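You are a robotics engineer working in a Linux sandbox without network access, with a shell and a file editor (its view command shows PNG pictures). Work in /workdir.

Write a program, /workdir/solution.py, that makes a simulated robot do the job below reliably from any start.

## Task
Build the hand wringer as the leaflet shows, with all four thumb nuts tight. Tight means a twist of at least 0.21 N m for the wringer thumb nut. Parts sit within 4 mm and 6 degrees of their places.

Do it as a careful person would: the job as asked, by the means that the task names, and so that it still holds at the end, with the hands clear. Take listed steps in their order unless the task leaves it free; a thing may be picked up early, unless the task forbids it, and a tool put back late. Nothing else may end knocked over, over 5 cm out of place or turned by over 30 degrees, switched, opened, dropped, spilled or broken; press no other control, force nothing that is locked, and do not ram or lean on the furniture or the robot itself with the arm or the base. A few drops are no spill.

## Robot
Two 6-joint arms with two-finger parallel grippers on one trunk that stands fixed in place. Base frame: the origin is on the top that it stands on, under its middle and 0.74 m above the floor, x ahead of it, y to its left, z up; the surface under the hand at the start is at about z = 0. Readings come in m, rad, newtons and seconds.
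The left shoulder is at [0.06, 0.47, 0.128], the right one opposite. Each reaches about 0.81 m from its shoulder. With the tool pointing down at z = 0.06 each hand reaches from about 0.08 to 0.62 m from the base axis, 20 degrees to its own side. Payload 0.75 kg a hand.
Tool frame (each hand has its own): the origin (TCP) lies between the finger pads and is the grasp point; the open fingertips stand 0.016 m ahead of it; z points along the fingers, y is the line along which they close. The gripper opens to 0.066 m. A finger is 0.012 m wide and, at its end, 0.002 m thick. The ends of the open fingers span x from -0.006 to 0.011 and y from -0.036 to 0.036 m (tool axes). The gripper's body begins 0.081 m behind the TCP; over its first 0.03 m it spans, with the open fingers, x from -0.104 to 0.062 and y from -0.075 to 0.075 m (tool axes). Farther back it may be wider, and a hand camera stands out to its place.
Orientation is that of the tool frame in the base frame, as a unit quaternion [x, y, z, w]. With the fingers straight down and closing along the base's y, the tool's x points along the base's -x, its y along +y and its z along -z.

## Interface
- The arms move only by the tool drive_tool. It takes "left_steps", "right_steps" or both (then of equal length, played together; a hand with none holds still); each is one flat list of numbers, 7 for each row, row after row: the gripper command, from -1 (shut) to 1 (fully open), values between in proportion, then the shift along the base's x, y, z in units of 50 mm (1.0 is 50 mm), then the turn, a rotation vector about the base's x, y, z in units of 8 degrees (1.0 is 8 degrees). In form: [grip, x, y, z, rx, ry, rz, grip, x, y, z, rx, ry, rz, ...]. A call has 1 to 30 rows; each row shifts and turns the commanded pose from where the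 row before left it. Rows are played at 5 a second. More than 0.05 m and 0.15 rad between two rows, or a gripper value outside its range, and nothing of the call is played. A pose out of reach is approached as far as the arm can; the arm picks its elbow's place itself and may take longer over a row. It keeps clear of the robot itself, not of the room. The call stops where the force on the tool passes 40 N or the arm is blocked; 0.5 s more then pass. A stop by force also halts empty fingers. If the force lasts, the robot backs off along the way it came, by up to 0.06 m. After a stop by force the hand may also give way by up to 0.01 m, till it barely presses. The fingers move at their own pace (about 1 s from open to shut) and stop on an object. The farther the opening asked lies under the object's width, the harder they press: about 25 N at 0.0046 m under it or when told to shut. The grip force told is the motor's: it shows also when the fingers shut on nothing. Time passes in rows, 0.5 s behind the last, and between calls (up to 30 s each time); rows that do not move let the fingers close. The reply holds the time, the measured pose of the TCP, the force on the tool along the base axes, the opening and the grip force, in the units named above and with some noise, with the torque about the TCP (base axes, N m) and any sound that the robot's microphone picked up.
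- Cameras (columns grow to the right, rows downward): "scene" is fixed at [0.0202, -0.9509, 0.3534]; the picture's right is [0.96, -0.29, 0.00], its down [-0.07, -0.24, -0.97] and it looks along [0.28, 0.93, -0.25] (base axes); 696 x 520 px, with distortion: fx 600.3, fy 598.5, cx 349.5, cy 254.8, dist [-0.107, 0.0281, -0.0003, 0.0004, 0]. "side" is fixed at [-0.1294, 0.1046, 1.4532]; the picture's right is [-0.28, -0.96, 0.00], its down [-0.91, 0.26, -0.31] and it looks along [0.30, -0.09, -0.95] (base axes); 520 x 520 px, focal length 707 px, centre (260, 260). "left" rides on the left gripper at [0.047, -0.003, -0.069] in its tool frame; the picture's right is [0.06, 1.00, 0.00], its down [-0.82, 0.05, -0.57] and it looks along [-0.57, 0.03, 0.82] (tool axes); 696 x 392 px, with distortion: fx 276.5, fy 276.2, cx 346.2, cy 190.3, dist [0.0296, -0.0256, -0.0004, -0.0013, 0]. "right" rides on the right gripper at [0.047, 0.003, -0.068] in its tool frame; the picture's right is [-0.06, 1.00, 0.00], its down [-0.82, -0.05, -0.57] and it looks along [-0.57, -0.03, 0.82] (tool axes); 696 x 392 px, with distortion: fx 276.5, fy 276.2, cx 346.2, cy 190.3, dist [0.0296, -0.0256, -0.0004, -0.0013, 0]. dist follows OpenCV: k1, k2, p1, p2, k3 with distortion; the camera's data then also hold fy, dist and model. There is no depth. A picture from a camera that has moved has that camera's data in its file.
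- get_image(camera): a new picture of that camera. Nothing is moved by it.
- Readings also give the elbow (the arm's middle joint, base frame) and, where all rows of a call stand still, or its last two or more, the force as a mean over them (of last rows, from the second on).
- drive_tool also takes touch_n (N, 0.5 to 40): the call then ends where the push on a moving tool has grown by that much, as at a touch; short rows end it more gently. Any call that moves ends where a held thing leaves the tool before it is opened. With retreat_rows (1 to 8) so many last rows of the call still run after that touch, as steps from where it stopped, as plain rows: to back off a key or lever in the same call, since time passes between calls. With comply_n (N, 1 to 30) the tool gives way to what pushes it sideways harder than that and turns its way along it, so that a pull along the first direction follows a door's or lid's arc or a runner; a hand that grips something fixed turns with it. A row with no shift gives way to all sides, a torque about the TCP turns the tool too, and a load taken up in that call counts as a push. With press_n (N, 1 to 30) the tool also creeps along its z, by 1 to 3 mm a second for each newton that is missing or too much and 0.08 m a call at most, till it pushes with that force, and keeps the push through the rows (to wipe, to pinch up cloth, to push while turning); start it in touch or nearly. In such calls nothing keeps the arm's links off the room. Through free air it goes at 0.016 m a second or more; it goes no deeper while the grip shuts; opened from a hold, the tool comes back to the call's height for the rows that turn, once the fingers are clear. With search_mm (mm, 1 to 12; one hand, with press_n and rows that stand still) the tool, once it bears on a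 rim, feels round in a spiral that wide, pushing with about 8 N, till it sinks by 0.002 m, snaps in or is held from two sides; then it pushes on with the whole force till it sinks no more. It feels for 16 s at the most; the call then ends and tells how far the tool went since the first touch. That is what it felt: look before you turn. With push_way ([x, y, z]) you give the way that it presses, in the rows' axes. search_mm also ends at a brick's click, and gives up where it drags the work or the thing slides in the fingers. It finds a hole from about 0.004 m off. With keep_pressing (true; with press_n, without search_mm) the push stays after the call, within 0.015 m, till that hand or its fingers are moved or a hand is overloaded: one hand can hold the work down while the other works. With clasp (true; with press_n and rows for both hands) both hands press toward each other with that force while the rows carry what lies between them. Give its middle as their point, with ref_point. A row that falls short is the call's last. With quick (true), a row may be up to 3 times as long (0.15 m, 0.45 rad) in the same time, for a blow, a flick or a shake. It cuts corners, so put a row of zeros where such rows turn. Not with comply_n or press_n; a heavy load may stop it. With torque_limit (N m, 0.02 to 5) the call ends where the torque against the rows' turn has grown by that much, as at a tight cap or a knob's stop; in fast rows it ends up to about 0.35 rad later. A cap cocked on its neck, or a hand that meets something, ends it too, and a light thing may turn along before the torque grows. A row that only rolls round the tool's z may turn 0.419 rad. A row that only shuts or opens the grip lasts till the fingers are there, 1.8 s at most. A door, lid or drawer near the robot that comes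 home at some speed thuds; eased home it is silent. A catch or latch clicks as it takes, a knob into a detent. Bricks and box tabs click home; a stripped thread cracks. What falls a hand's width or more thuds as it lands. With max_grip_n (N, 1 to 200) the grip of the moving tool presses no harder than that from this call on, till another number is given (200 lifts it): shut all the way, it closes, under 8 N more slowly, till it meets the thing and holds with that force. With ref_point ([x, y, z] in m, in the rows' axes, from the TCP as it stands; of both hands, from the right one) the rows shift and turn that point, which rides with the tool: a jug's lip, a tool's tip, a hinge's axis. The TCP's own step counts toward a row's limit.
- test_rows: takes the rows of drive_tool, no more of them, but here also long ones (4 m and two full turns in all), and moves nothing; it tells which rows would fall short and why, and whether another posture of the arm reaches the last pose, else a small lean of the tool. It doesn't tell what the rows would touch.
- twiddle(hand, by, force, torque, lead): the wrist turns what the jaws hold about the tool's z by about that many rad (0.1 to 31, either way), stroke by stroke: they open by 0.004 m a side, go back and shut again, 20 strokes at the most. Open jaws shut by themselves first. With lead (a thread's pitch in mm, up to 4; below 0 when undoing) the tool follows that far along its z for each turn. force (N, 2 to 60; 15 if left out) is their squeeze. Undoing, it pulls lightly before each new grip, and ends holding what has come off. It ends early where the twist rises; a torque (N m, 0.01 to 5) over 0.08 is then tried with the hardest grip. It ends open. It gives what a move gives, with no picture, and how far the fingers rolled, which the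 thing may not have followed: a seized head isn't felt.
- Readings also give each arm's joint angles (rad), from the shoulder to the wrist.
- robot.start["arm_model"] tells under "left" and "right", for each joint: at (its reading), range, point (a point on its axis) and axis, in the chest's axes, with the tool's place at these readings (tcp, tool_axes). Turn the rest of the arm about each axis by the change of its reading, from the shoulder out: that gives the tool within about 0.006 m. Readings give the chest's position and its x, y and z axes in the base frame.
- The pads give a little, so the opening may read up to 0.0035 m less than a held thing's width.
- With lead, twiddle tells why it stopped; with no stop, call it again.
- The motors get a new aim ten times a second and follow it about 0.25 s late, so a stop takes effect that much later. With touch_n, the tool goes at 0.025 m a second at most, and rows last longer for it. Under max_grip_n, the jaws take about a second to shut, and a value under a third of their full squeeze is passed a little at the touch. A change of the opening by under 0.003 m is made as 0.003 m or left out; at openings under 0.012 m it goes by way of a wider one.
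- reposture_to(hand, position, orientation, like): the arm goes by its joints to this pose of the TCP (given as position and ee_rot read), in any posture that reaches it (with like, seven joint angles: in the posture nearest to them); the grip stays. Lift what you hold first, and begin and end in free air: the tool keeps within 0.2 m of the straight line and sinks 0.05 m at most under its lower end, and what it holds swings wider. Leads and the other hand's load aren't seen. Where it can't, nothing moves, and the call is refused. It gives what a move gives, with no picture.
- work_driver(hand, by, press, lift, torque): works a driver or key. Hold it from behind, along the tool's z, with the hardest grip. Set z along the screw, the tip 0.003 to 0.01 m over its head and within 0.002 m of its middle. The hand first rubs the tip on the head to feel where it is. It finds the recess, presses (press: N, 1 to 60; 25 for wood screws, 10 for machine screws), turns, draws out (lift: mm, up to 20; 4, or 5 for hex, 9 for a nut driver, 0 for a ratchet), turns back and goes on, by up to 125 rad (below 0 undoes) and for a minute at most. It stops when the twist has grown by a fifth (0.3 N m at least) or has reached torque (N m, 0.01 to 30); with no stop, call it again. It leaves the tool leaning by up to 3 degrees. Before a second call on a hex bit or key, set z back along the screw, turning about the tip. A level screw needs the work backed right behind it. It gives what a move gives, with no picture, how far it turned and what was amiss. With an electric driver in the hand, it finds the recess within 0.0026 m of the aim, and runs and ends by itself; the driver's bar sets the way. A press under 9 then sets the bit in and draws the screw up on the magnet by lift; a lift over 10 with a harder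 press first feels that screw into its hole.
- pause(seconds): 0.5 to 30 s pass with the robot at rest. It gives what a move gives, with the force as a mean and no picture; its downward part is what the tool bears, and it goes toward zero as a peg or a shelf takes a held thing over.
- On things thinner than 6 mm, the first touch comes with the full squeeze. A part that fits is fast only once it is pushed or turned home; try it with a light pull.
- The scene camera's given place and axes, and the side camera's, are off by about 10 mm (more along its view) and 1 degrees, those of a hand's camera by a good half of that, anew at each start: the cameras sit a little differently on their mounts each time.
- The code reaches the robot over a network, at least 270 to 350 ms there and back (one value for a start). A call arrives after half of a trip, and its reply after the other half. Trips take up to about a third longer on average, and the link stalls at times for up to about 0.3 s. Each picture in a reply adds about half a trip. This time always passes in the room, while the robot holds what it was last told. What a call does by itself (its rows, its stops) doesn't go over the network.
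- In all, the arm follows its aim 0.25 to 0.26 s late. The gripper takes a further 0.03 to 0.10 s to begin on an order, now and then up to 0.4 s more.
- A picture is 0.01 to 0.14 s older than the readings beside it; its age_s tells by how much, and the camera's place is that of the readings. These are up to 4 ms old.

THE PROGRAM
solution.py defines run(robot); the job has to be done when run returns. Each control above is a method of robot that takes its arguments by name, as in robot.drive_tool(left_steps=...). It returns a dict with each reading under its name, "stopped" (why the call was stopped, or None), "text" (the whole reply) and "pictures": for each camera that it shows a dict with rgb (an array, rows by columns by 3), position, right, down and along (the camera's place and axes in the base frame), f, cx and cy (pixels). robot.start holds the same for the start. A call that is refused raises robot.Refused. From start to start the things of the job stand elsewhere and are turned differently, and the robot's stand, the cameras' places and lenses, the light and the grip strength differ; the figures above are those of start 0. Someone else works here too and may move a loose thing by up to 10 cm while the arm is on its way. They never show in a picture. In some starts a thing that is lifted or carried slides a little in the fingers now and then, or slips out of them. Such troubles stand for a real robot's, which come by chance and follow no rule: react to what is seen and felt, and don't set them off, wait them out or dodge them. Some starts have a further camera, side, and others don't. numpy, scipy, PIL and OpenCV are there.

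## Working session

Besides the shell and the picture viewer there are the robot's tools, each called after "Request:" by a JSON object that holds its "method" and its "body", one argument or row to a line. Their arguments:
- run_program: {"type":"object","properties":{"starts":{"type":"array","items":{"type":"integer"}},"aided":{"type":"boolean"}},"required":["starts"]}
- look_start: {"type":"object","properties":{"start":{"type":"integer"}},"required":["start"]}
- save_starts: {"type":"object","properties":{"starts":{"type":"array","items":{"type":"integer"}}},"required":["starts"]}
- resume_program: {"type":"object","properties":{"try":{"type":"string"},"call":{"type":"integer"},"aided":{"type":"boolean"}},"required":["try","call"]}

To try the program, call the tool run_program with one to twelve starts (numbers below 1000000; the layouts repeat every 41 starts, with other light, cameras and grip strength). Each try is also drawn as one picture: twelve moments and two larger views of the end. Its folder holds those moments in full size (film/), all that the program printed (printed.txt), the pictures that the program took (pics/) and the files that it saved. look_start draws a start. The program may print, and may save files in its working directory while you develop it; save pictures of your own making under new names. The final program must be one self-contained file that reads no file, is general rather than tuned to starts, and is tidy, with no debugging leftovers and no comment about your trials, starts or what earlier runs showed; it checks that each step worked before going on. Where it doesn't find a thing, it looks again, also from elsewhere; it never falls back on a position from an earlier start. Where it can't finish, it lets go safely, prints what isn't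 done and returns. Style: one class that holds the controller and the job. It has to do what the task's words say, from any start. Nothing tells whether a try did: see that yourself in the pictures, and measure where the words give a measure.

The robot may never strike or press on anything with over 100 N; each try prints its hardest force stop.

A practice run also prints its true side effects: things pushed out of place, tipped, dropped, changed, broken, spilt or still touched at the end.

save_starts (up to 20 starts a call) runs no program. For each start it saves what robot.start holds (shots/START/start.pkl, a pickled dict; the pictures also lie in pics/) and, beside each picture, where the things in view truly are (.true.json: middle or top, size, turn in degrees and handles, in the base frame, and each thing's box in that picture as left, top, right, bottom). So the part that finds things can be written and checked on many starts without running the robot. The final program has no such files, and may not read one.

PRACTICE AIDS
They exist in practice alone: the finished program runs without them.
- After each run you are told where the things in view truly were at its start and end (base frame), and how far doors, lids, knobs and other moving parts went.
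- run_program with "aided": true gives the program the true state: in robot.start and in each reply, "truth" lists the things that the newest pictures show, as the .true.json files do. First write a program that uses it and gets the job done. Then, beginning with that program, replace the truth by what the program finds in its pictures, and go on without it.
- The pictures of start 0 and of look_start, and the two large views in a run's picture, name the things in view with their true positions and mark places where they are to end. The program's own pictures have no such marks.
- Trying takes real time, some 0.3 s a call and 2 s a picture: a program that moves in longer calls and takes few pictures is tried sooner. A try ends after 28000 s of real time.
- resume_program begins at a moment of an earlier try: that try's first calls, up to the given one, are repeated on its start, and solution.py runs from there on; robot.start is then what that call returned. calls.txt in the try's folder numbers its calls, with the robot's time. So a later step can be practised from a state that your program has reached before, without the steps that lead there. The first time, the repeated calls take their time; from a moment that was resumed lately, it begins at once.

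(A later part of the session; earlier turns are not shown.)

```bash
cd /workdir; cat src/e_fingers.py src/f_calib.py src/g_search.py src/h_parts.py
```

```text
# ---------------------------------------------------------------- the fingers in the hand's own camera

FINGER_OUTLINE = np.array([(16.2, 18.0, -20), (9.7, 0, 16), (-0.7, 0, 16), (-13.6, 3.5, -20)]) * MM


def finger_outlines(width):
    return [(FINGER_OUTLINE + Y * width / 2) * (1, side, 1) for side in (-1, 1)]


def mask_fingers(view, tool, width):
    mask = np.zeros(view.framed.shape, np.uint8)
    for outline in finger_outlines(width):
        outer, near, far, inner = project(view, carry(tool, outline))
        outer, inner = near + 900 * unit(outer - near), far + 900 * unit(inner - far)
        cv2.fillPoly(mask, [np.round([outer, near, far, inner, outer + inner - far]).astype(np.int32)], 1)
    view.usable = view.framed & (cv2.dilate(mask, np.ones((7, 7))) == 0)


def find_camera_mount(views, stated, width):
    """Where the camera truly sits on the tool, from the fingers' outline in the mean of several pictures."""
    view = Record(**{**vars(views[0]), 'pose': stated, 'usable': views[0].framed,
                     'rgb': sum(each.rgb for each in views) / len(views)})
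    points, along = [], []
    for side, outline in zip((-1, 1), finger_outlines(width)):
        for start, end, count in zip(outline, outline[1:], (16, 8, 16)):
            points.append(start + (end - start) * np.linspace(0.1, 0.9, count)[:, None])
            along.append(np.tile(unit(end - start) * side, (count, 1)))
    fingers = Record(points=np.concatenate(points), along=np.concatenate(along), boxes=[], cylinders=[], spacing=2 * MM)
    edges = visible_edges(view, fingers, frame())
    shade = np.log(cv2.GaussianBlur(view.rgb.sum(2), (0, 0), 1.5) + 20)
    best = (-1, None)
    for depth in range(-30, 31, 2):
        shifts = np.array([(a, b, depth) for a in range(-16, 17) for b in range(-18, 19)]) * MM @ stated[:3, :3].T
        pixels = project(view, edges.points + shifts[:, None])
        steps = sample(shade, pixels + 3 * edges.normals) - sample(shade, pixels - 3 * edges.normals)
        scores = abs(np.clip(steps, -1, 1).mean(1))
        best = max(best, (scores.max(), tuple(shifts[scores.argmax()])))
    fit = fit_pose(view, fingers, frame(best[1]), firmness(10, 0.3), believed=frame())
    return inverse(fit.pose) @ stated


# ---------------------------------------------------------------- where the hands truly are

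# An arm's errors: offsets of its joints (rad), how they bend under torque (rad / N m), and a step of the camera's mount.
ERROR_SPREAD = np.r_[0.01, 0.01, 0.012, 0.03, 0.03, 0.05, 1e-6, 0.001, 0.0015, 0.004, 0.004, 1e-6,
                     [0.5 * MM] * 3, [0.005] * 3]


def true_joints(arm, joints, errors):
    return joints + errors[:6] + errors[6:12] * gravity_torques(arm, joints)


def true_tool(arm, joints):
    return linkage(arm, true_joints(arm, joints, arm.errors)).tool


def readings_for(arm, poses):
    """The joint readings at which the tool truly takes the poses, and how far they stay within the arm's range."""
    wanted, spare = joints_for(arm, poses)
    joints = wanted - (true_joints(arm, wanted, arm.errors) - wanted)
    return joints, np.minimum(spare, joints[..., 2] - arm.bend - 0.17)


def camera_mount(arm, errors):
    """The camera's pose on the tool; the step turns it about the fingertips, whose place in the picture is well known."""
    return frame(errors[12:15], turn(errors[15:18])) @ arm.mount


def make_sighting(arm, view, fit):
    """What a fit of the station in one view tells about the arm."""
    back = np.kron(np.eye(2), view.pose[:3, :3].T)
    firm = back @ fit.firmness @ back.T
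    firm = firm @ np.linalg.inv(np.eye(6) + np.linalg.inv(firmness(0.6, 0.08)) @ firm)
    values, vectors = np.linalg.eigh((firm + firm.T) / 2)
    return Record(arm=arm, joints=view.joints, seen=inverse(view.pose) @ fit.pose,
                  root=(vectors * np.sqrt(np.maximum(values, 0))).T)


def calibrate(arms, sightings, station):
    """Fits both arms' errors and the station's place to all sightings; returns the station's pose."""
    spread = np.r_[ERROR_SPREAD, ERROR_SPREAD, 0.1, 0.1, 0.1]

    def placed(values):
        return frame((values[36], values[37], MAT_TOP), turn(Z * values[38]))

    def misfits(values):
        rows = [(values - np.r_[np.zeros(36), start[36:]]) / spread]
        for arm, errors in zip(arms, (values[:18], values[18:36])):
            own = [each for each in sightings if each.arm is arm]
            if own:
                tools = linkage(arm, true_joints(arm, np.array([each.joints for each in own]), errors)).tool
                expected = np.linalg.inv(tools @ camera_mount(arm, errors)) @ placed(values)
                steps = step_between(expected, np.array([each.seen for each in own]))
                rows.append(np.einsum('nij,nj->ni', np.array([each.root for each in own]), steps).ravel())
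        return np.concatenate(rows)

    start = np.r_[arms[0].errors, arms[1].errors, station[:2, 3], np.radians(heading(station[:, 0]))]
    values = least_squares(misfits, start, x_scale=spread, loss='soft_l1', f_scale=2.5, max_nfev=12).x
    arms[0].errors, arms[1].errors = values[:18], values[18:36]
    return placed(values)


# ---------------------------------------------------------------- searching a picture for a shape

def edge_field(view):
    """How marked an edge runs through each pixel, as a vector at twice the edge's angle."""
    if not hasattr(view, 'field'):
        smooth = cv2.GaussianBlur(view.rgb, (0, 0), 0.8)
        across, down = (cv2.Sobel(smooth, cv2.CV_32F, *order, scale=0.125) for order in ((1, 0), (0, 1)))
        level = contrast(across, smooth)[0], contrast(down, smooth)[0]
        rising, falling = (contrast((across + sign * down) * np.float32(0.5 ** 0.5), smooth)[0] for sign in (1, -1))
        field = np.dstack([level[0] ** 2 - level[1] ** 2, rising ** 2 - falling ** 2])
        field *= (view.usable / (level[0] ** 2 + level[1] ** 2 + 0.035 ** 2))[..., None]
        view.field = cv2.GaussianBlur(field, (0, 0), 1.2)
    return view.field


def match_shape(view, shape, pose, likeness, reach):
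    """Slides a shape over the picture by up to reach (m): its best level shift and how well colour and edges agree."""
    corners = project(view, carry(pose, np.concatenate(shape.hulls)))
    depth = (pose[:3, 3] - view.pose[:3, 3]) @ view.pose[:3, 2]
    slide = int(reach * view.focal[0] / max(depth, 0.05)) + 1
    bounds = np.array(view.usable.shape[::-1])
    corner = np.maximum(corners.min(0) - 5, -slide).astype(int)
    size = np.minimum(corners.max(0) + 6, bounds + slide).astype(int) - corner
    if depth < 0.03 or size.min() < 4:
        return pose, -1.0
    body = silhouette(view, shape, pose, corner, tuple(size))
    rim = cv2.dilate(body, np.ones((7, 7))) - body
    template = np.zeros(body.shape + (3,), np.float32)
    template[..., 0] = body / max(body.sum(), 1) - rim / max(rim.sum(), 1)
    eye = carry(inverse(pose), view.pose[:3, 3])
    points, along = edge_samples(shape, eye)
    facing = ~blocked(shape, points, eye)
    pixels = project(view, carry(pose, points[facing]))
    run = (project(view, carry(pose, points[facing] + along[facing] * 0.1 * MM)) - pixels) @ (1, 1j)
    column, row = np.round(pixels - corner).astype(int).T
    within = (column >= 0) & (column < size[0]) & (row >= 0) & (row < size[1])
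    doubled = (-run ** 2 / (abs(run) + 1e-9) / (abs(run).sum() + 1e-9))[within]
    np.add.at(template, (row[within], column[within]), np.c_[0 * doubled.real, doubled.real, doubled.imag] * 1.5)
    window = np.zeros((size[1] + 2 * slide, size[0] + 2 * slide, 3), np.float32)
    low, high = np.maximum(corner - slide, 0), np.minimum(corner + size + slide, bounds)
    source = np.s_[low[1]:high[1], low[0]:high[0]]
    low, high = low - corner + slide, high - corner + slide
    window[low[1]:high[1], low[0]:high[0]] = np.dstack([likeness[source], edge_field(view)[source]])
    _, score, _, place = cv2.minMaxLoc(cv2.matchTemplate(window, template, cv2.TM_CCORR))
    middle = point_at_height(view, project(view, pose[:3, 3]) + place - slide, pose[2, 3])
    return frame(middle, pose[:3, :3]), score


def likeliest(view, shape, poses, nominal, count):
    """Those of many poses near a nominal one whose edges agree best with the picture, no two of them alike."""
    edges, small = visible_edges(view, shape, nominal), halved(view)
    placed = np.einsum('mij,nj->mni', poses[:, :3, :3], edges.points) + poses[:, None, :3, 3]
    pixels = project(small, placed)
    doubled = (edges.normals @ (1, 1j)) ** 2 * edges.weights
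    scores = (sample(edge_field(small), pixels) * np.c_[doubled.real, doubled.imag]).sum((1, 2))
    found = []
    for _ in range(count if len(edges.points) else 0):
        found.append(scores.argmax())
        scores[np.linalg.norm(pixels - pixels[found[-1]], axis=2).mean(1) < 4] = -np.inf
    return poses[found]


# ---------------------------------------------------------------- the wringer and its parts (mm)
# The station's frame lies on the mat under the middle of the wringer's base: x to the rear, y along the rollers.

ROD_X, ROD_Y, ROD_TOP = 28.0, 98.4, 166.4
ROD_PLACES = [(x, y) for y in (ROD_Y, -ROD_Y) for x in (ROD_X, -ROD_X)]
PLATE_TOP, PEDESTAL_TOP = 14.6, 55.8
CRADLE_SEAT = 36 * MM
PAD = np.array([3, 0, 9]) * MM
FULL_OPENING = 66 * MM


def bearing_block(y, bottom, top, lower_notch, upper_notch):
    return [(-40, -5.8, y - 10, y + 10, bottom, top), (5.8, 40, y - 10, y + 10, bottom, top),
            (-5.8, 5.8, y - 10, y + 10, bottom + lower_notch, top - upper_notch)]


def bores(places, levels, radius=4.6):
    return [((x, y, level), 2, radius) for x, y in places for level in levels]


STATION = make_shape(
    [(-60, 60, -121.3, 121.3, 0, PLATE_TOP), (-63.8, -60, -50.2, 50.2, 5.5, PLATE_TOP),
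     (-47.3, -44.9, -59.8, 59.8, PLATE_TOP, 17.2), (44.9, 47.3, -59.8, 59.8, PLATE_TOP, 17.2),
     *bearing_block(ROD_Y, PLATE_TOP, PEDESTAL_TOP, 0, 5.6), *bearing_block(-ROD_Y, PLATE_TOP, PEDESTAL_TOP, 0, 5.6)],
    [((x, y, (PEDESTAL_TOP + 165) / 2), 2, 3.9, 165 - PEDESTAL_TOP) for x, y in ROD_PLACES],
    bores(ROD_PLACES, [145.3], 3.9) + bores(ROD_PLACES, [ROD_TOP], 2.95), spacing=5)
MAT = make_shape([(-235, 100, -430, 430, -9, 0)], spacing=10)
FIXTURES = make_shape([(x - 17, x + 17, y - 7, y + 7, 0, 44) for x in (-180, -100) for y in (194, 386)],
                      [((-100, -200 - 55 * k, 4), 2, 4, 8) for k in range(4)], spacing=4)
LEAFLET = make_shape([(0, 5, -215, 215, 0, 310)], spacing=30)
LEAFLET_POSE = frame((0.105, 0, -MAT_TOP), turn(Y * np.radians(29.5)))
ROBOT_FEET = make_shape([], [((0, 0, 250), 2, 60, 500), ((60, 470, 70), 2, 90, 140), ((60, -470, 70), 2, 90, 140)], spacing=30)
WALLS = make_shape([(0, 700, 660, 665, 0, 500), (0, 700, -665, -660, 0, 500), (700, 705, -660, 660, 0, 500)], spacing=50)
UNSEEN_CLUTTER = make_shape([(150, 700, -600, 600, 185, 195), (580, 590, -600, 600, 195, 330)], spacing=50)

FINGER = [(-3, 11.5, 0, 4, 10, 16), (-6, 12.5, 0, 7.5, 3, 10), (-9, 14, 0, 12, -7, 3), (-14, 17, 1, 18, -20, -7),
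          (-21, 22, 3, 23, -36, -20), (-27, 27, 4, 27, -79, -36)]
PALM = make_shape([(-23, 23, -76, 76, -102, -79), (23, 64, -14, 14, -102, -80), (40, 64, -14, 14, -80, -66),
                   (-112, -23, -27, 27, -150, -100), (-35, 35, -35, 35, -220, -102)], spacing=50)


@cache
def fingers_at(width_mm):
    return make_shape([(x0, x1, *sorted((side * (y0 + width_mm / 2), side * (y1 + width_mm / 2))), z0, z1)
                       for x0, x1, y0, y1, z0, z1 in FINGER for side in (-1, 1)], spacing=50)


def spins(axis, count, flip=None):
    """Turns about an axis in equal steps; with flip, each also after a half turn about that second axis."""
    turns = [turn(axis * 2 * np.pi * k / count) for k in range(count)]
    return frame(axes=np.array(turns + ([] if flip is None else [each @ turn(flip * np.pi) for each in turns])))


def grasps_about(closing, approach, width, points, pitches, shallower=(0,), cost=0.0):
    """Grasps across a width: pads on one of the points (or short of it), the approach pitched about the closing line."""
    found = []
    for point, pitch, short, side in product(np.array(points, float), pitches, shallower, (1, -1)):
        z = turn(closing * np.radians(pitch)) @ approach
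        axes = np.c_[np.cross(side * closing, z), side * closing, z]
        found.append(Record(pose=frame((point - short * z) * MM - axes @ PAD, axes), width=width * MM,
                            cost=cost + 0.1 * short + np.linalg.norm(point - points[0]) / 40))
    return found


def distinct(rotations, symmetries):
    """Those rotations of a part that differ by more than one of its symmetries."""
    kept = []
    for each in rotations:
        if not kept or np.einsum('aij,bij->ab', np.array(kept), each @ symmetries[:, :3, :3]).max() < 2.97:
            kept.append(each)
    return np.array(kept)


def make_kind(name, shape, colour, symmetries, grasps, places, way_in, squeeze=200, rests=(Z,), leans=(), mass=0.03,
              mark=None, usual=None):
    """A kind of part. Its rests and leans are directions in it that may point up; its way in leads to its places."""
    def turned(ups, step):
        return distinct([yawed(yaw) @ (swing(up, Z) if up @ Z > -0.9 else turn(X * np.pi))
                         for up in ups for yaw in range(0, 360, step)], symmetries)

    return Record(name=name, shape=shape, colour=colour, symmetries=symmetries, grasps=grasps, squeeze=squeeze, mass=mass,
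                  places=frame(np.array(places) * MM), way_in=np.array(way_in) * MM, rests=turned(rests, 30),
                  attitudes=turned(rests + leans, 15 if radius_of(shape) > 0.03 else 30), mark=mark, usual=usual,
                  spin=unit(rotvec_of(symmetries[1])) if len(symmetries) > 4 else None)


def over_rods(bottom):
    return [(0, 0, ROD_TOP - bottom + 16), (0, 0, ROD_TOP - bottom + 4)]


NEAR_UPRIGHT = (0, 7.5, -7.5, 15, -15, 22.5, -22.5, 30, -30, 37.5, -37.5, 45, -45)
ALL_ROUND = NEAR_UPRIGHT + tuple(range(60, 301, 15))
ROLLER = [((0, 0, 0), 1, 19.9, 138.6), ((0, 0, 0), 1, 9, 174)]
WHEEL = ((0, -132, 0), 1, 28.5, 12)
BLOCK_BORES = [(-ROD_X, 0), (ROD_X, 0)]

PAN = make_kind(
    'drip pan',
    make_shape([(-41.6, 41.6, -85.1, 85.1, -8.5, -7), (-41.6, -40.2, -85.1, 85.1, -7, 6.9), (40.2, 41.6, -85.1, 85.1, -7, 6.9),
                (-40.2, 40.2, -85.1, -83.7, -7, 6.9), (-40.2, 40.2, 83.7, 85.1, -7, 6.9)],
               [((x, 0, 6.9), 1, 1.6, 168) for x in (-40.9, 40.9)] + [((0, y, 6.9), 0, 1.6, 81) for y in (-84.4, 84.4)], spacing=4),
    'white', spins(Z, 2), grasps_about(X, -Z, 3, [(41, y, 4) for y in (0, 15, -15, 30, -30)], NEAR_UPRIGHT),
    [(0, 0, PLATE_TOP + 8.5)], [(-125, 0, 55), (0, 0, 55), (0, 0, 45)])
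DRIVE_ROLLER = make_kind(
    'drive roller', make_shape([], ROLLER + [((0, -10, 0), 1, 5, 244), WHEEL], spacing=4),
    'cream', spins(Y, 24), grasps_about(X, -Z, 40, [(0, -15, -2), (0, 0, -2)], NEAR_UPRIGHT),
    [(0, 0, 55.2)], [(0, 0, 132), (0, 0, 12)], mark=(make_shape([], [WHEEL]), 'red'), usual=(-0.1, 0.29, 0))
TALL_BLOCK = make_kind(
    'tall bearing block', make_shape(bearing_block(0, -20.3, 20.3, 5.5, 5.5), [], bores(BLOCK_BORES, (-20.3, 20.3))),
    'tan', spins(Z, 2, X),
    grasps_about(Y, -Z, 20, [(0, 0, 0), (14, 0, 0), (-14, 0, 0)], NEAR_UPRIGHT + (60, -60, 75, -75, 90), (4, 8, 12))
    + grasps_about(Z, -Y, 41, [(15, 0, 0), (-15, 0, 0)], NEAR_UPRIGHT + (60, -60, 75, -75, 90), (0, 4), 0.5),
    [(0, y, 76.3) for y in (ROD_Y, -ROD_Y)], over_rods(PEDESTAL_TOP), rests=(Z, X, Y))
PRESSURE_ROLLER = make_kind(
    'pressure roller', make_shape([], ROLLER + [((0, 0, 0), 1, 5, 224)], spacing=4),
    'cream', spins(Y, 24, Z), grasps_about(X, -Z, 40, [(0, 0, -2)], NEAR_UPRIGHT),
    [(0, 0, 96.3)], [(0, 0, 91), (0, 0, 12)], usual=(-0.18, 0.29, 0))
SHORT_BLOCK = make_kind(
    'short bearing block', make_shape(bearing_block(0, -9.8, 9.8, 5.4, 0), [], bores(BLOCK_BORES, (-9.8, 9.8))),
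    'brown', spins(Z, 2),
    grasps_about(Y, -Z, 20, [(0, 0, 0), (14, 0, 0), (-14, 0, 0)], ALL_ROUND, (1, 4, 7))
    + grasps_about(Z, -Y, 20, [(15, 0, 0), (-15, 0, 0)], range(0, 360, 15), (1, 4), 0.5),
    [(0, y, 106.8) for y in (ROD_Y, -ROD_Y)], over_rods(96.8), rests=(Z, X, Y, -Z))
BUFFER = make_kind(
    'rubber buffer', make_shape([], [((0, 0, 0), 2, 8.9, 17.6), ((0, 0, 0), 2, 4.6, 19.6)], spacing=2),
    'red', spins(Z, 24, X), grasps_about(Y, -Z, 18, [(0, 0, 0)], NEAR_UPRIGHT + (60, -60, 75, -75, 90), (1, 3, 5)),
    [(x, y, 126.8) for x, y in ROD_PLACES], over_rods(116.8), squeeze=12.0, rests=(Z, X), leans=(unit(X + 1.5 * Z),))
YOKE = make_kind(
    'yoke', make_shape([(-40, 40, 85.6, 111, -9.7, -0.3), (-40, 40, -111, -85.6, -9.7, -0.3), (-14.8, 14.8, -85.6, 85.6, -9.2, 9.2)], [],
                       bores(ROD_PLACES, (-9.7, -0.3)), spacing=4),
    'green', spins(Z, 2), grasps_about(X, -Z, 30, [(0, 0, 0), (0, 12, 0), (0, -12, 0)], NEAR_UPRIGHT, (1, 4)),
    [(0, 0, 146.8)], over_rods(136.8))
NUT = make_kind(
    'thumb nut', make_shape([], [((0, 0, 2), 2, 13.5, 11), ((0, 0, -5.5), 2, 8, 4)],
                            bores([(0, 0)], (-7.5, 7.5), 4.25), spacing=2),
    'brass', spins(Z, 24), grasps_about(Y, -Z, 27.5, [(0, 0, 2)], ALL_ROUND, (0, 2, 4)),
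    [(x, y, 154.3) for x, y in ROD_PLACES], over_rods(146.8), rests=(Z, X, -Z),
    leans=(unit(X + 2 * Z), unit(X + 0.8 * Z)))
LEAFLET_ORDER = (PAN, DRIVE_ROLLER, TALL_BLOCK, PRESSURE_ROLLER, SHORT_BLOCK, BUFFER, YOKE, NUT)
```

```bash
cd /workdir; cat src/i_room.py src/j_plan.py src/k_find.py
```

```text
# ---------------------------------------------------------------- keeping clear of things

AMPLE = 15 * MM


def probes_of(shape):
    if not hasattr(shape, 'probes'):
        shape.probes = surface_points(shape, min(max(1.3 * shape.spacing, 4 * MM), 16 * MM)).astype(np.float32)
    return shape.probes


def make_room(things, station):
    """What a hand must not touch: points on all the things, and the table with its mat."""
    points = [carry(each.pose, probes_of(each.shape)) for each in things]
    return Record(points=np.concatenate(points).astype(np.float32), from_base=inverse(station))


def hand_bodies(width, held=None):
    """The solids that ride on a tool, with their poses on it."""
    fingers = fingers_at(int(round(width / MM)))
    return [Record(shape=fingers, pose=frame()), Record(shape=PALM, pose=frame())] + ([held] if held else [])


def height_over_ground(room, points):
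    return np.minimum(points[..., 2], distance_to(MAT, carry(room.from_base, points)))


def clearance(room, bodies, tool):
    """The smallest gap, up to an ample one, between the room and the bodies at this pose of the tool."""
    least = AMPLE
    for body in bodies:
        pose, shape = tool @ body.pose, body.shape
        points = carry(inverse(pose).astype(np.float32), room.points)
        for axis in (2, 0, 1):
            points = points[abs(2 * points[:, axis] - shape.low[axis] - shape.high[axis])
                            < shape.high[axis] - shape.low[axis] + 2 * least]
        if len(points):
            least = min(least, distance_to(shape, points).min())
        least = min(least, height_over_ground(room, carry(pose, shape.corners)).min())
    return least


def line_between(start, end, spacing):
    """Poses along a straight way, the start left out; a turn counts as its arc at 0.15 m."""
    step = step_between(start, end)
    count = max(1, int(np.ceil(max(np.linalg.norm(step[:3]), 0.15 * np.linalg.norm(step[3:])) / spacing)))
    return np.array([nudged(start, step * (k + 1) / count) for k in range(count)])


def joint_line(arm, start, end, spacing):
    """Joint angles along a straight way in joint space, the start left out, with about this spacing of the tool."""
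    tools = linkage(arm, np.linspace(start, end, 9)).tool
    steps = step_between(tools[:-1], tools[1:])
    longest = max(np.linalg.norm(steps[:, :3], axis=1).max(), 0.25 * np.linalg.norm(steps[:, 3:], axis=1).max())
    return np.linspace(start, end, max(1, int(np.ceil(8 * longest / spacing))) + 1)[1:]


def find_route(room, arm, bodies, start, goal):
    """Corners in joint space of a free way to the goal, lifting the hand as little as needed; None if there is none."""
    ends = true_tool(arm, np.array([start, goal]))
    gaps = np.array([clearance(room, bodies, each) for each in ends])

    @cache
    def is_free(a, b):
        for tool in true_tool(arm, joint_line(arm, np.array(a), np.array(b), 14 * MM)):
            away = np.linalg.norm(ends[:, :3, 3] - tool[:3, 3], axis=1)
            if clearance(room, bodies, tool) < min(AMPLE, *(gaps + 0.2 * away)) - 1.5 * MM:
                return False
        return True

    def lifted(joints, by):
        return np.clip(joints + by * np.array([0, -1, 0, 0, 1, 0]), arm.limits[:, 0] + 0.1, arm.limits[:, 1] - 0.1)

    lifts = sorted(product((0, 0.12, 0.25, 0.42, 0.6), repeat=2), key=sum)
    detours = [(lifted(start, a) if a else start, lifted(goal, b) if b else goal) for a, b in lifts]
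    scatter = np.random.default_rng(0).normal(0, (0.15, 0.1, 0.15, 0.1, 0.1, 0.1), (60, 2, 6))
    detours += [(lifted(start + a, 0.3), lifted(goal + b, 0.3)) for a, b in scatter]
    for first, second in detours:
        corners = [tuple(each) for each in (start, first, second, goal)]
        if joints_for(arm, linkage(arm, np.array(corners[1:3])).tool)[1].min() > -0.05:
            if all(corners[k] == corners[k + 1] or is_free(corners[k], corners[k + 1]) for k in (0, 2, 1)):
                return [np.array(b) for a, b in zip(corners, corners[1:]) if a != b]
    return None


# ---------------------------------------------------------------- choosing grasps and places to look from

PICK_BACK, PLACE_BACK, LIFT = 50 * MM, 30 * MM, 35 * MM
PICK_GAP, PLACE_GAP = 6 * MM, 3.5 * MM
RELAY_SPOTS = [(x, y, 0) for x in (-0.19, -0.15, -0.11) for y in np.arange(-0.3, 0.16, 0.03)]


def posture_costs(arm, room, tools, width, way, back, lean):
    """How awkward tool poses are, along with the way to them and back from them; infinite where out of reach."""
    costs = np.full(len(tools), np.inf)
    index = np.flatnonzero(tools[:, 2, 2] < -np.cos(np.radians(lean)))
    tips = np.array([(x * MM, side * (width / 2 + 4 * MM), 16 * MM) for x in (-3, 11.5) for side in (-1, 1)])
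    index = index[height_over_ground(room, tips @ tools[index, :3, :3].swapaxes(1, 2) + tools[index, None, :3, 3]).min(1) > MM]
    joints, spare = readings_for(arm, tools[index])
    index, joints, spare = index[spare > 0], joints[spare > 0], spare[spare > 0]
    tools = tools[index]
    for each in [backed_off(tools, back)] + [shifted(tools, offset) for offset in way]:
        other, other_spare = readings_for(arm, each)
        spare = np.where(abs(other - joints).max(-1, initial=0) < 1.5, np.minimum(spare, other_spare), -1)
    looking_down = -tools[:, 2, :3] @ arm.mount[:3, 2]
    costs[index] = np.where(spare > 0, 2.0 * (1 + tools[:, 2, 2]) + 0.6 * (1 - looking_down)
                            + 12 * np.maximum(0.35 - spare, 0) ** 2 + 0.02 * joints[:, 5] ** 2, np.inf)
    return costs


def crowding(room, tool, width, way, back):
    """How tight it gets for the hand at a pose, on its way there and on its way back; infinite where it would touch."""
    corners = [tool] + [shifted(tool, offset) for offset in way[::-1]]
    path = [tool[None], line_between(tool, backed_off(tool, back), 16 * MM)]
    bodies, least = hand_bodies(width), AMPLE
    for each in np.concatenate(path + [line_between(a, b, 28 * MM) for a, b in zip(corners, corners[1:])]):
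        least = min(least, clearance(room, bodies, each))
        if least < 1.2 * MM:
            return np.inf
    return 1.2 * max(0, 1 - least / (5 * MM)) ** 2


def cheapest(estimates, cost_of, tries):
    """The least cost and its index, where no cost is under its estimate; options with good estimates are tried first."""
    best = (np.inf, 0)
    for index in np.argsort(estimates)[:tries]:
        if estimates[index] + 0.1 >= best[0]:
            break
        best = min(best, (cost_of(index), index))
    return best


def make_goal(poses, way, costs=0.0, lean=61, is_source=False, is_final=False):
    """Poses that a part may be taken from or put in, with the way to them and how far the tool may lean there."""
    return Record(poses=poses, way=way, costs=costs, lean=lean, is_final=is_final, approaches={},
                  back=PICK_BACK if is_source else PLACE_BACK, gap=PICK_GAP if is_source else PLACE_GAP)


def make_approach(arm, room, goal, grasps):
    """The ways to bring the hand to a goal: estimates by grasp and pose, and the best free one for a grasp."""
    tools = goal.poses @ np.array([each.pose for each in grasps])[:, None]
    narrowest = min(each.width for each in grasps) + 2 * goal.gap
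    costs = posture_costs(arm, room, tools.reshape(-1, 4, 4), narrowest, goal.way, goal.back, goal.lean)
    costs = costs.reshape(tools.shape[:2]) + goal.costs

    @cache
    def best_with(g):
        width = grasps[g].width + 2 * goal.gap
        return cheapest(costs[g], lambda k: costs[g, k] + crowding(room, tools[g, k], width, goal.way, goal.back), 16)

    return Record(costs=costs, best_with=best_with)


def approach_to(arm, room, goal, kind):
    if arm.hand not in goal.approaches:
        goal.approaches[arm.hand] = make_approach(arm, room, goal, kind.grasps)
    return goal.approaches[arm.hand]


def plan_transfer(arm, room, part, goal):
    """The best grasp for one hand to take a part to a goal; its cost is infinite if there is none."""
    kind = part.kind
    source = make_goal(part.pose @ kind.symmetries, [LIFT * Z], is_source=True)
    pick, place = approach_to(arm, room, source, kind), approach_to(arm, room, goal, kind)
    own = np.array([each.cost for each in kind.grasps])

    def cost_of(g):
        picking = pick.best_with(g)[0]
        return picking if picking == np.inf else own[g] + picking + place.best_with(g)[0]

    cost, g = cheapest(own + pick.costs.min(1) + place.costs.min(1), cost_of, 120)
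    grasp = kind.symmetries[pick.best_with(g)[1]] @ kind.grasps[g].pose if cost < np.inf else None
    return Record(cost=cost, arm=arm, part=part, grasp=grasp, width=kind.grasps[g].width)


def relay_goal(arms, room, kind, station, onward):
    """Poses on the mat from which one of the hands can take a part on to a goal, with what that will cost."""
    spots = carry(station, RELAY_SPOTS)
    low = room.points[room.points[:, 2] < 0.12, :2]
    free = np.array([np.linalg.norm(low - spot[:2], axis=1).min() for spot in spots]) - radius_of(kind.shape)
    appeal, chosen = np.minimum(free, 0.04) - 0.08 * abs(spots[:, 1]), []
    for _ in range(5):
        chosen.append(np.argmax(np.where(free > 8 * MM, appeal, -9)))
        appeal -= 0.03 * np.exp(-np.sum((spots - spots[chosen[-1]]) ** 2, axis=1) / 0.06 ** 2)
    poses = np.array([grounded(station, kind.shape, frame(spots[k], axes)) for k in chosen for axes in kind.rests])
    variants = (poses[:, None] @ kind.symmetries).reshape(-1, 4, 4)
    costs = np.full(len(poses), np.inf)
    for arm in arms:
        place = approach_to(arm, room, onward, kind)
        placing = place.costs.min(1) + [each.cost for each in kind.grasps]
        useful = [g for g in np.argsort(placing)[:150 if not onward.is_final else 40] if placing[g] < np.inf]
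        if onward.is_final:
            placing[useful] = [place.best_with(g)[0] + kind.grasps[g].cost for g in useful]
        if useful:
            pick = make_approach(arm, room, make_goal(variants, [LIFT * Z], is_source=True), [kind.grasps[g] for g in useful])
            costs = np.minimum(costs, (pick.costs + placing[useful, None]).min(0).reshape(len(poses), -1).min(1))
    costs += np.repeat(np.where(free[chosen] > 8 * MM, 10 * np.maximum(0.04 - free[chosen], 0), np.inf), len(kind.rests))
    costs = np.repeat(costs, len(kind.symmetries))
    return make_goal(variants[costs < np.inf], [25 * MM * Z], costs[costs < np.inf])


LOOKING_AXES = np.array([turn(np.radians(tilt) * yawed(azimuth) @ X) @ yawed(roll) @ np.diag([-1.0, 1, -1])
                         for tilt in (0, 15, 30, 45, 58) for azimuth in range(0, 360 if tilt else 1, 22)
                         for roll in range(0, 360, 30)])


def viewpoints(arm, points, distance, direction):
    """Joint angles from which the hand's camera sees the points past the fingers, the best along the direction first."""
    rays = LOOKING_AXES @ unit(30 * MM * Z - arm.mount[:3, 3])
    middle = (points.min(0) + points.max(0)) / 2
    tools = frame(middle - distance * rays - LOOKING_AXES @ arm.mount[:3, 3], LOOKING_AXES)
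    joints, spare = readings_for(arm, tools)
    on_tool = (points - tools[:, None, :3, 3]) @ LOOKING_AXES
    hidden = 1 - is_usable(arm.window, project(arm.window, on_tool.reshape(-1, 3))).reshape(len(tools), -1).mean(1)
    costs = (12 * np.sum((rays - unit(direction)) ** 2, axis=1) + 5 * hidden + 12 * np.maximum(0.3 - spare, 0) ** 2
             + 0.3 * np.linalg.norm(joints - arm.joints, axis=1))
    return [joints[k] for k in np.argsort(costs) if spare[k] > 0]


def sighting_poses(arm, tool, station, things, focus):
    """Poses near that of a laden tool, first those from which the camera sees most of the station near a focus."""
    view, scored = Record(**{**vars(arm.window), 'pose': arm.mount}), []
    mask_fingers(view, frame(), arm.width)
    things = [each for each in things if getattr(each, 'is_fitted', False)]
    for x, y, z in product((-0.015, 0, 0.015, 0.03), (-0.05, -0.025, 0, 0.025, 0.05), (0, 0.02)):
        offset = x * unit(tool[:3, 0] * (1, 1, 0)) + y * unit(tool[:3, 1] * (1, 1, 0)) + z * Z
        view.pose = shifted(tool, offset) @ arm.mount
        edges = visible_edges(view, STATION, station, [Record(shape=arm.held.shape, pose=shifted(tool, offset) @ arm.held.pose), *things])
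        slopes = edge_slopes(view, edges, station, focus)
        known = slopes.T * edges.weights * 0.1 @ slopes + firmness(2, 0.6)
        scored.append((np.sqrt(np.trace(np.linalg.inv(known)[:2, :2])) + 0.004 * np.linalg.norm(offset), tuple(offset)))
    return [shifted(tool, np.array(offset)) for _, offset in sorted(scored)]


def patch_around(centre, half):
    return np.array([np.add(centre, (x, y, 0)) for x, y in product(np.linspace(-half, half, 5), repeat=2)])


# ---------------------------------------------------------------- finding things in pictures

SURE, DOUBTFUL = 0.64, 0.5
TRIED=[]


def ramp(values, low, high):
    return np.clip((values - low) / (high - low), 0, 1)


def tints_of(rgb):
    """Redness, yellowness and lightness, as logarithms."""
    red, green, blue = np.moveaxis(np.log(rgb + 6), -1, 0)
    return np.stack([red - green, green - blue, green], -1)


def mat_tints(views, station):
    grid = carry(station, [(x, y, 0) for x in np.arange(-0.22, 0.09, 0.01) for y in np.arange(-0.4, 0.4, 0.01)])
    seen = [(view, project(view, grid)) for view in views]
    return np.median(np.concatenate([tints_of(sample(view.rgb, pixels[is_usable(view, pixels)]))
                                     for view, pixels in seen]), axis=0)


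def likeness_of(view, colour):
    """How much each pixel looks like one of the parts' colours, judged against the mat as this camera shows it."""
    if not hasattr(view, 'colours'):
        red, yellow, light = np.moveaxis(tints_of(view.rgb) - view.arm.mat.astype(np.float32), -1, 0)
        scarlet, brass = ramp(red - 0.3 * yellow, 0.3, 0.5), ramp(yellow - red, 0.16, 0.34)
        shade = cv2.blur(np.dstack([light * view.usable, view.usable]), (int(view.focal[0] * 0.4),) * 2)
        bright = ramp(light - shade[..., 0] / (shade[..., 1] + 1e-3), 0.03, 0.25)
        brown = ramp(red - 0.6 * yellow, 0.05, 0.11) * (1 - scarlet)
        view.colours = {'red': scarlet, 'brown': brown, 'green': ramp(-red, 0.15, 0.3),
                        'brass': np.maximum(brass, ramp(view.rgb[..., 1], 238, 250)) * ramp(red, -0.3, -0.15),
                        'tan': ramp(red, 0.04, 0.11) * (1 - scarlet) * (1 - brass) * (1 - 0.8 * brown),
                        'cream': bright * ramp(-red, -0.09, -0.04) * ramp(red, -0.2, -0.13),
                        'white': ramp(-yellow, 0.02, 0.08) * ramp(light, -0.3, 0.1)}
    return view.colours[colour] * view.usable


def search_station(view, pose, reach):
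    likeness = likeness_of(view, 'green')
    for slide, yaws in ((reach, (-10, -5, 0, 5, 10)), (0.02, (-2, 0, 2))):
        pose, score = max((match_shape(view, STATION, frame(pose[:3, 3], yawed(yaw) @ pose[:3, :3]), likeness, slide)
                           for yaw in yaws), key=lambda each: each[1])
    return pose, score


def fit_station(view, pose):
    """The best of several fits, since the base's many parallel edges can catch a single one."""
    belief, scatter = firmness(20, 4), np.random.default_rng(0).normal(0, [4 * MM] * 3 + [0.02] * 3, (6, 6))
    best = max((fit_pose(view, STATION, pose, belief, reach=reach) for reach in (5, 16)), key=lambda fit: fit.support)
    for step in scatter:
        best = max(best, fit_pose(view, STATION, nudged(best.pose, step), belief, reach=8), key=lambda fit: fit.support)
    return best


def grounded(station, shape, pose):
    """The pose raised or lowered till the shape rests on the table, the mat or the rollers' cradles."""
    x, y, z = carry(inverse(station) @ pose, probes_of(shape)).T
    floor = np.where((x > MAT.low[0]) & (x < MAT.high[0]) & (abs(y) < MAT.high[1]), 0, -MAT_TOP)
    floor[(abs(abs(x + 0.14) - 0.04) < 0.015) & (abs(abs(y - 0.29) - 0.096) < 0.003)] = CRADLE_SEAT
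    return shifted(pose, Z * (floor - z).max())


def covers_of(view, things, pose, radius):
    """Those things that may hide something of this size at this pose."""
    def spread(centre, size):
        return np.degrees(np.arcsin(min(1, size / np.linalg.norm(centre - eye))))

    eye, found = view.pose[:3, 3], []
    for each in things:
        centre, size = carry(each.pose, (each.shape.low + each.shape.high) / 2), radius_of(each.shape)
        if angle_between(centre - eye, pose[:3, 3] - eye) < spread(centre, size) + spread(pose[:3, 3], radius):
            found.append(each)
    return found


def rated(view, kind, fit):
    """The fit with a rating of how well edges and colour bear it out."""
    def likeness_within(shape, colour):
        inner = (silhouette(view, shape, fit.pose) > 0) & view.usable
        outer = (cv2.dilate(inner.view(np.uint8), np.ones((7, 7))) > inner) & view.usable
        return [likeness_of(view, colour)[area].sum() / max(area.sum(), 20) for area in (inner, outer)]

    within, around = likeness_within(kind.shape, kind.colour)
    marked = min(within, likeness_within(*kind.mark)[0]) if kind.mark else within
    fit.rating = (fit.support + 0.15 * (within - around)) * min(1, 2.5 * marked) * min(1, 0.45 + fit.share)
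    return fit


def fit_lying(view, kind, station, pose, covers, reach=6):
    """Fits a part that rests on the ground."""
    for width in (reach, 3.5):
        fit = fit_pose(view, kind.shape, pose, firmness((15, 15, 1.5), (12, 12, 20)), covers, width,
                       grounded(station, kind.shape, pose))
        pose = fit.pose
    return rated(view, kind, fit)


def search_part(view, kind, station, spot, reach, things):
    """The best fit of a kind of part within reach of a spot, however it lies."""
    def matches(picture, poses, slide):
        likeness = likeness_of(picture, kind.colour)
        found = [match_shape(picture, kind.shape, grounded(station, kind.shape, pose), likeness, slide) for pose in poses]
        return [pose for pose, _ in sorted(found, key=lambda each: -each[1])]

    radius, rough = radius_of(kind.shape), view
    while radius * rough.focal[0] > 45 * np.linalg.norm(spot - view.pose[:3, 3]):
        rough = halved(rough)
    coarse = matches(rough, frame(spot, kind.attitudes), reach)[:4]
    fine = [matches(view, [frame(pose[:3, 3], yawed(yaw) @ pose[:3, :3]) for yaw in (-5, 0, 5)], 0.008)[0] for pose in coarse]
    covers = covers_of(view, things, frame(spot), radius + reach)
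    return max((fit_lying(view, kind, station, pose, covers) for pose in fine), key=lambda fit: fit.rating)


def rating_in_all(views, kind, station, pose, things):
    """The mean rating of a pose over the views that show the most of it, from nearest by."""
    def shown(view):
        return visible_edges(view, kind.shape, pose).share ** 2 / np.linalg.norm(view.pose[:3, 3] - pose[:3, 3])

    views = sorted(views, key=shown)[-3:]
    fits = [fit_lying(view, kind, station, pose, covers_of(view, things, pose, radius_of(kind.shape)), 4) for view in views]
    return np.average([fit.rating for fit in fits], weights=[(shown(view) * fit.share) ** 2 + 1e-9 for view, fit in zip(views, fits)])


def hunting_ground(view, kind, station, things, near):
    """Where a view shows the table, free of known things, and how much each spot there hints at a kind of part."""
    small = halved(view)
    ground = point_at_height(small, np.dstack(np.indices(small.usable.shape)[::-1]), 0.02)
    x, y, _ = np.moveaxis(carry(inverse(station), ground), -1, 0)
    distance = np.linalg.norm(ground - view.pose[:3, 3], axis=-1)
    free = small.usable & (x > -0.36) & (x < 0.25) & (abs(y) < 0.58) & (distance < 0.42)
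    for each in things:
        free &= cv2.dilate(silhouette(small, each.shape, each.pose), np.ones((5, 5))) == 0
    field = cv2.pyrDown(edge_field(view)) * free[..., None]
    layers = np.dstack([field, np.linalg.norm(field, axis=-1), likeness_of(small, kind.colour) * free])
    size = int(min(radius_of(kind.shape), 0.07) * small.focal[0] / view.pose[2, 3]) | 1
    layers = cv2.blur(cv2.blur(layers, (size, size)), (size, size))
    varied = np.maximum(layers[..., 2] - 0.85 * np.linalg.norm(layers[..., :2], axis=-1), 0)
    favour = 1 - distance + (0 if near is None else 2 * np.exp(-np.sum((ground - near)[..., :2] ** 2, axis=-1) / 0.05 ** 2))
    return Record(view=view, ground=ground, hints=layers[..., 3] * np.sqrt(varied) * favour * free)


def hunt(views, kind, station, things, count, near=None):
    """Fits of up to so many parts of a kind that the views show besides the known things."""
    grounds, fits = [hunting_ground(view, kind, station, things, near) for view in views], []
    radius = radius_of(kind.shape)
    for _ in range(2 * count + len(views) + 2):
        best = max(grounds, key=lambda each: each.hints.max())
        if best.hints.max() < 0.04 or sum(fit.rating > SURE for fit in fits) >= count:
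            break
        spot = best.ground.reshape(-1, 3)[best.hints.argmax()]
        fit = search_part(best.view, kind, station, spot, 0.7 * radius + 0.005, things)
        fit.view=best.view; fit.hint=best.hints.max(); TRIED.append((kind,fit))
        best.hints *= np.linalg.norm(best.ground - spot, axis=-1) > 0.7 * min(radius, 0.06)
        if fit.rating > DOUBTFUL:
            fit.rating = rating_in_all(views, kind, station, fit.pose, things)
        if fit.rating > DOUBTFUL:
            rivals = [each for each in fits if overlap(kind.shape, fit.pose, each.pose)]
            if all(fit.rating > each.rating for each in rivals):
                fits = [each for each in fits if all(each is not rival for rival in rivals)] + [fit]
            for each in grounds if fit.rating > SURE else [best]:
                each.hints *= cv2.dilate(silhouette(halved(each.view), kind.shape, fit.pose), np.ones((5, 5))) == 0
    return sorted(fits, key=lambda fit: -fit.rating)[:count]


def overlap(shape, pose, other):
    return np.mean(distance_to(shape, carry(inverse(other) @ pose, probes_of(shape))) < 1 * MM) > 0.1


def aligned(kind, pose, reference):
    """Of the poses that look the same, the one nearest to a reference."""
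    variants = pose @ kind.symmetries
    pose = variants[np.einsum('nij,ij->n', variants[:, :3, :3], reference[:3, :3]).argmax()]
    if kind.spin is None:
        return pose
    return frame(pose[:3, 3], swing(reference[:3, :3] @ kind.spin, pose[:3, :3] @ kind.spin) @ reference[:3, :3])


def fit_held(view, kind, tool, held, has_slid):
    """Fits a part in the fingers: it may have slid along the pads, or swung about the line that they close along."""
    pads, swings = carry(tool, PAD), np.arange(-5, 6) * min(2 * MM / radius_of(kind.shape), 0.1)
    slides = np.array([(x, 0, z) for x, z in product(np.arange(-5, 6) * 1.6 * MM, repeat=2)]) @ tool[:3, :3].T
    swung = np.array([frame(pads, turn(tool[:3, 1] * angle)) @ shifted(tool @ held, -pads) for angle in swings])
    starts = likeliest(view, kind.shape, shifted(swung[:, None], slides).reshape(-1, 4, 4), tool @ held, 4)
    belief = firmness((4, 1.5, 4), (2, 8, 2), tool[:3, :3])
    fits = [rated(view, kind, fit_pose(view, kind.shape, start, belief, reach=8)) for start in (tool @ held, *starts)]
    fits[0].rating += 0 if has_slid else 0.03
    return max(fits, key=lambda fit: fit.rating)
```

```bash
cd /workdir; cat sheet.py vis.py p1.py v1.py v2.py truth.py
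```

```text
# sheet.py run first last [cols] [scale]: views with fits drawn
from dev import *
import sys
def sheet(run,ns,scale=1.0):
    F=loadall(f'runs/{run}/fits.pkl'); ims=[]
    for n in ns:
        v=loadview(f'runs/{run}/view{n:03d}.pkl'); it=[]; txt=f'{run[4:]} v{n} {v.hand[0]}'
        for m,l,name,P in F:
            if m==n:
                S=STATION if name=='station' else NAME[name].shape
                it.append((visible_edges(v,S,P).pixels,(255,0,255) if name=='station' else (0,255,0))); txt+=' '+l
        im=draw(v,it,1.5)[:,150:-150]; im=cv2.resize(im,None,fx=scale/1.5,fy=scale/1.5,interpolation=cv2.INTER_AREA); cv2.putText(im,txt,(3,14),0,.45,(0,255,255),1); ims.append(im)
    return ims
if __name__=='__main__':
    ims=[]; scale=1.0
    for a in sys.argv[1:]:
        if a.startswith('x'): scale=float(a[1:]); continue
        run,l=a.split(':'); ns=[]
        for p in l.split(','): ns+=list(range(int(p.split('-')[0]),int(p.split('-')[-1])+1))
        ims+=sheet(run if 'start' in run else run.replace('_','_start'),ns,scale)
    cv2.imwrite('/tmp/o.png',tile(ims,min(len(ims),int(2000//ims[0].shape[1]))))
import glob
for f in sorted(glob.glob('/workdir/src/[a-y]_*.py')): exec(compile(open(f).read(),f,'exec'))
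import pickle,json
from tile import tile
np.set_printoptions(precision=3,suppress=True,linewidth=200)
def draw(view,items,scale=2,gamma=0.8,dim=False):
    im=(255*(view.rgb[...,::-1]/255)**gamma).astype(np.uint8)
    if dim: im[~view.usable]//=2; im[~view.usable,0]+=60
    im=cv2.resize(im,None,fx=scale,fy=scale,interpolation=cv2.INTER_CUBIC)
    for px,col in items:
        for p in px:
            if abs(p).max()<5000: cv2.circle(im,tuple(int(v) for v in ((p+.5)*scale-.5)*16),12,col,-1,cv2.LINE_AA,4)
    return im
def around(v,shape,pose,scale=3,size=160,covers=(),text='',extra=(),dim=False):
    c=project(v,pose[:3,3]); im=draw(v,[(visible_edges(v,shape,pose,covers).pixels,(0,255,0)),*extra],scale,dim=dim)
    x,y=(np.clip(c-size/2,0,np.array(v.usable.shape[::-1])-size)*scale).astype(int); im=im[y:y+int(size*scale),x:x+int(size*scale)].copy()
    cv2.putText(im,text,(3,14),0,.45,(255,255,0),1); return im
def loadlog(run):
    L=pickle.load(open(glob.glob('/workdir/runs/%s/log.pkl'%run)[0],'rb')); out=[]; last=None
    for e in L:
        if e[0]=='move': last=e[4]
        if e[0]=='pic':
            v=make_view(e[2]['pictures'][e[1]]); v.hand=e[1]; v.read=e[3] if len(e)>3 and e[3] else last; out.append(v)
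    return L[0][1],out
def toolpose(r,h): return frame(r[h+'_position'],Rotation.from_quat(r[h+'_ee_rot']).as_matrix())
S5=(1,2,3,4,7,13,18,19,24,25,29,33)
from dev import *
import sys
def dry(w,verbose=True):
    out=[]
    for kind in LEAFLET_ORDER:
        for place in kind.places:
            if sum(p.kind is kind and p.is_fitted for p in w.parts)>list(map(str,kind.places)).index(str(place)) or not w.loose(kind): continue
            seq=''
            for step in range(5):
                t=time.process_time(); goals=Replay(w.goals_for(kind,place))
                try: p=Wringer.choose(w,kind,goals)
                except Setback as e: seq+=' FAIL'; p=Record(part=w.loose(kind)[0]); p.part.pose=w.station@place; p.part.is_fitted=True; break
                A=p.arm; A.held=Record(part=p.part,shape=p.part.shape,pose=inverse(p.grasp)); A.width=p.width-.002; res={}
                w.seat=lambda a,t,way: res.update(t=t); w.put_down=lambda a,t,way: res.update(t=t)
                l0=angle_between((p.part.pose@p.grasp)[:3,2],-Z)
                try: fin=w.deliver(A,goals)
                except Setback as e: seq+=' NODELIVER'; A.held=None; continue
                seq+=' %s%.1f(%.0f>%.0f %.0fs)'%(A.hand[0],p.cost,l0,angle_between((res['t']@p.grasp)[:3,2],-Z),time.process_time()-t)
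                p.part.pose=res['t']; A.held=None
                if fin: p.part.is_fitted=True; break
            else: seq+=' LOOP'; p.part.pose=w.station@place; p.part.is_fitted=True
            out.append(kind.name.split()[0]+seq)
    return out
if __name__=='__main__':
    for f in sys.argv[1:]: print(f,' | '.join(dry(load_state(f))),flush=True)
from dev import *
import truth,sys
NAME={k.name:k for k in LEAFLET_ORDER}; NAME['wringer yoke']=YOKE; NAME['wringer thumb nut']=NUT
def views_of(run):
    V=[loadview(f) for f in sorted(glob.glob(f'runs/{run}/view*.pkl'))]; B=V[-1].station
    for h in('left','right'):
        A=Record(hand=h,mat=mat_tints([v for v in V[1:11] if v.hand==h],B))
        for v in V:
            if v.hand==h: v.arm=A
    return V,B
def fixed(B): return [Record(shape=STATION,pose=B),Record(shape=FIXTURES,pose=B),Record(shape=LEAFLET,pose=B@LEAFLET_POSE),Record(shape=ROBOT_FEET,pose=frame())]
def tilt(k,P):
    a=angle_between(P[:3,2],Z); return min(a,180-a) if k in(BUFFER,TALL_BLOCK) else a
if __name__=='__main__':
  print([len(k.attitudes) for k in LEAFLET_ORDER])
  out=[]
  for s in map(int,sys.argv[1:]):
    V,B=views_of(f'010_start{s}'); T=truth.things(s); t0=time.process_time()
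    S=[v for v in V[11:] if v.pose[2,3]>.27]
    for v in S:
        for k in LEAFLET_ORDER:
            for f in hunt(v,k,B,fixed(B),6):
                d,t=min(((np.linalg.norm(f.pose[:2,3]-t['centre'][:2]),t) for t in T if NAME[t['name']] is k),key=lambda x:x[0])
                out.append((s,v.file,k.name,f,d,t,tilt(k,f.pose)))
    print(s,len(S),'cpu',time.process_time()-t0)
  pickle.dump(out,open('/tmp/hunt%s.pkl'%sys.argv[1],'wb'))
from v1 import *
for s in map(int,sys.argv[1:]):
    V,B=views_of(f'010_start{s}'); T=truth.things(s); t0=time.process_time(); things=fixed(B); ims=[]; line=[]
    S=[v for v in V[11:] if v.pose[2,3]>.27]
    off=np.zeros(2)
    for k in (YOKE,PAN,DRIVE_ROLLER,PRESSURE_ROLLER,BUFFER,NUT,SHORT_BLOCK,TALL_BLOCK):
        TRIED.clear(); F=hunt(S,k,B,things,len(k.places)); o=[]
        for f in F:
            d,t=min(((np.linalg.norm(f.pose[:2,3]-t['centre'][:2]),t) for t in T if NAME[t['name']] is k),key=lambda x:x[0]); d-=.013*(k is DRIVE_ROLLER)
            tt=min(t['tilt'],180-t['tilt']); e=0 if 'roller' in k.name else tilt(k,f.pose)-tt
            bad=d>.012 or abs(e)>12
            o.append('%.2f'%f.rating+(' !d%.0f t%.0f/%d'%(d*1e3,tilt(k,f.pose),t['tilt']) if bad else ''))
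            things.append(Record(shape=k.shape,pose=f.pose))
            if bad or f.rating<SURE: ims.append(around(f.view,k.shape,f.pose,1.5 if radius_of(k.shape)>.08 else 3,240 if radius_of(k.shape)>.08 else 120,text=f'{s} {k.name} {o[-1]}'))
        fa=[f.rating for _,f in TRIED if min(np.linalg.norm(f.pose[:2,3]-t['centre'][:2]) for t in T if NAME[t['name']] is k)>.025]
        line.append(f'{k.name.split()[0]}[{len(TRIED)}] '+', '.join(o)+(' MISSING'*(len(k.places)-len(F)))+(' F%.2f'%max(fa) if fa else ''))
    print(s,'cpu %.0f'%(time.process_time()-t0),' | '.join(line),flush=True)
    pickle.dump(ims,open(f'/tmp/ims{s}.pkl','wb'))
import json,glob,pickle,numpy as np
def things(s):
    out=[]
    for f in sorted(glob.glob(f'shots/{s}/pics/*.true.json')):
        for t in json.load(open(f))['things']:
            if not any(o['name']==t['name'] and o['centre']==t['centre'] for o in out): out.append(t)
    return out
def start(s): return pickle.load(open(f'shots/{s}/start.pkl','rb'))
```

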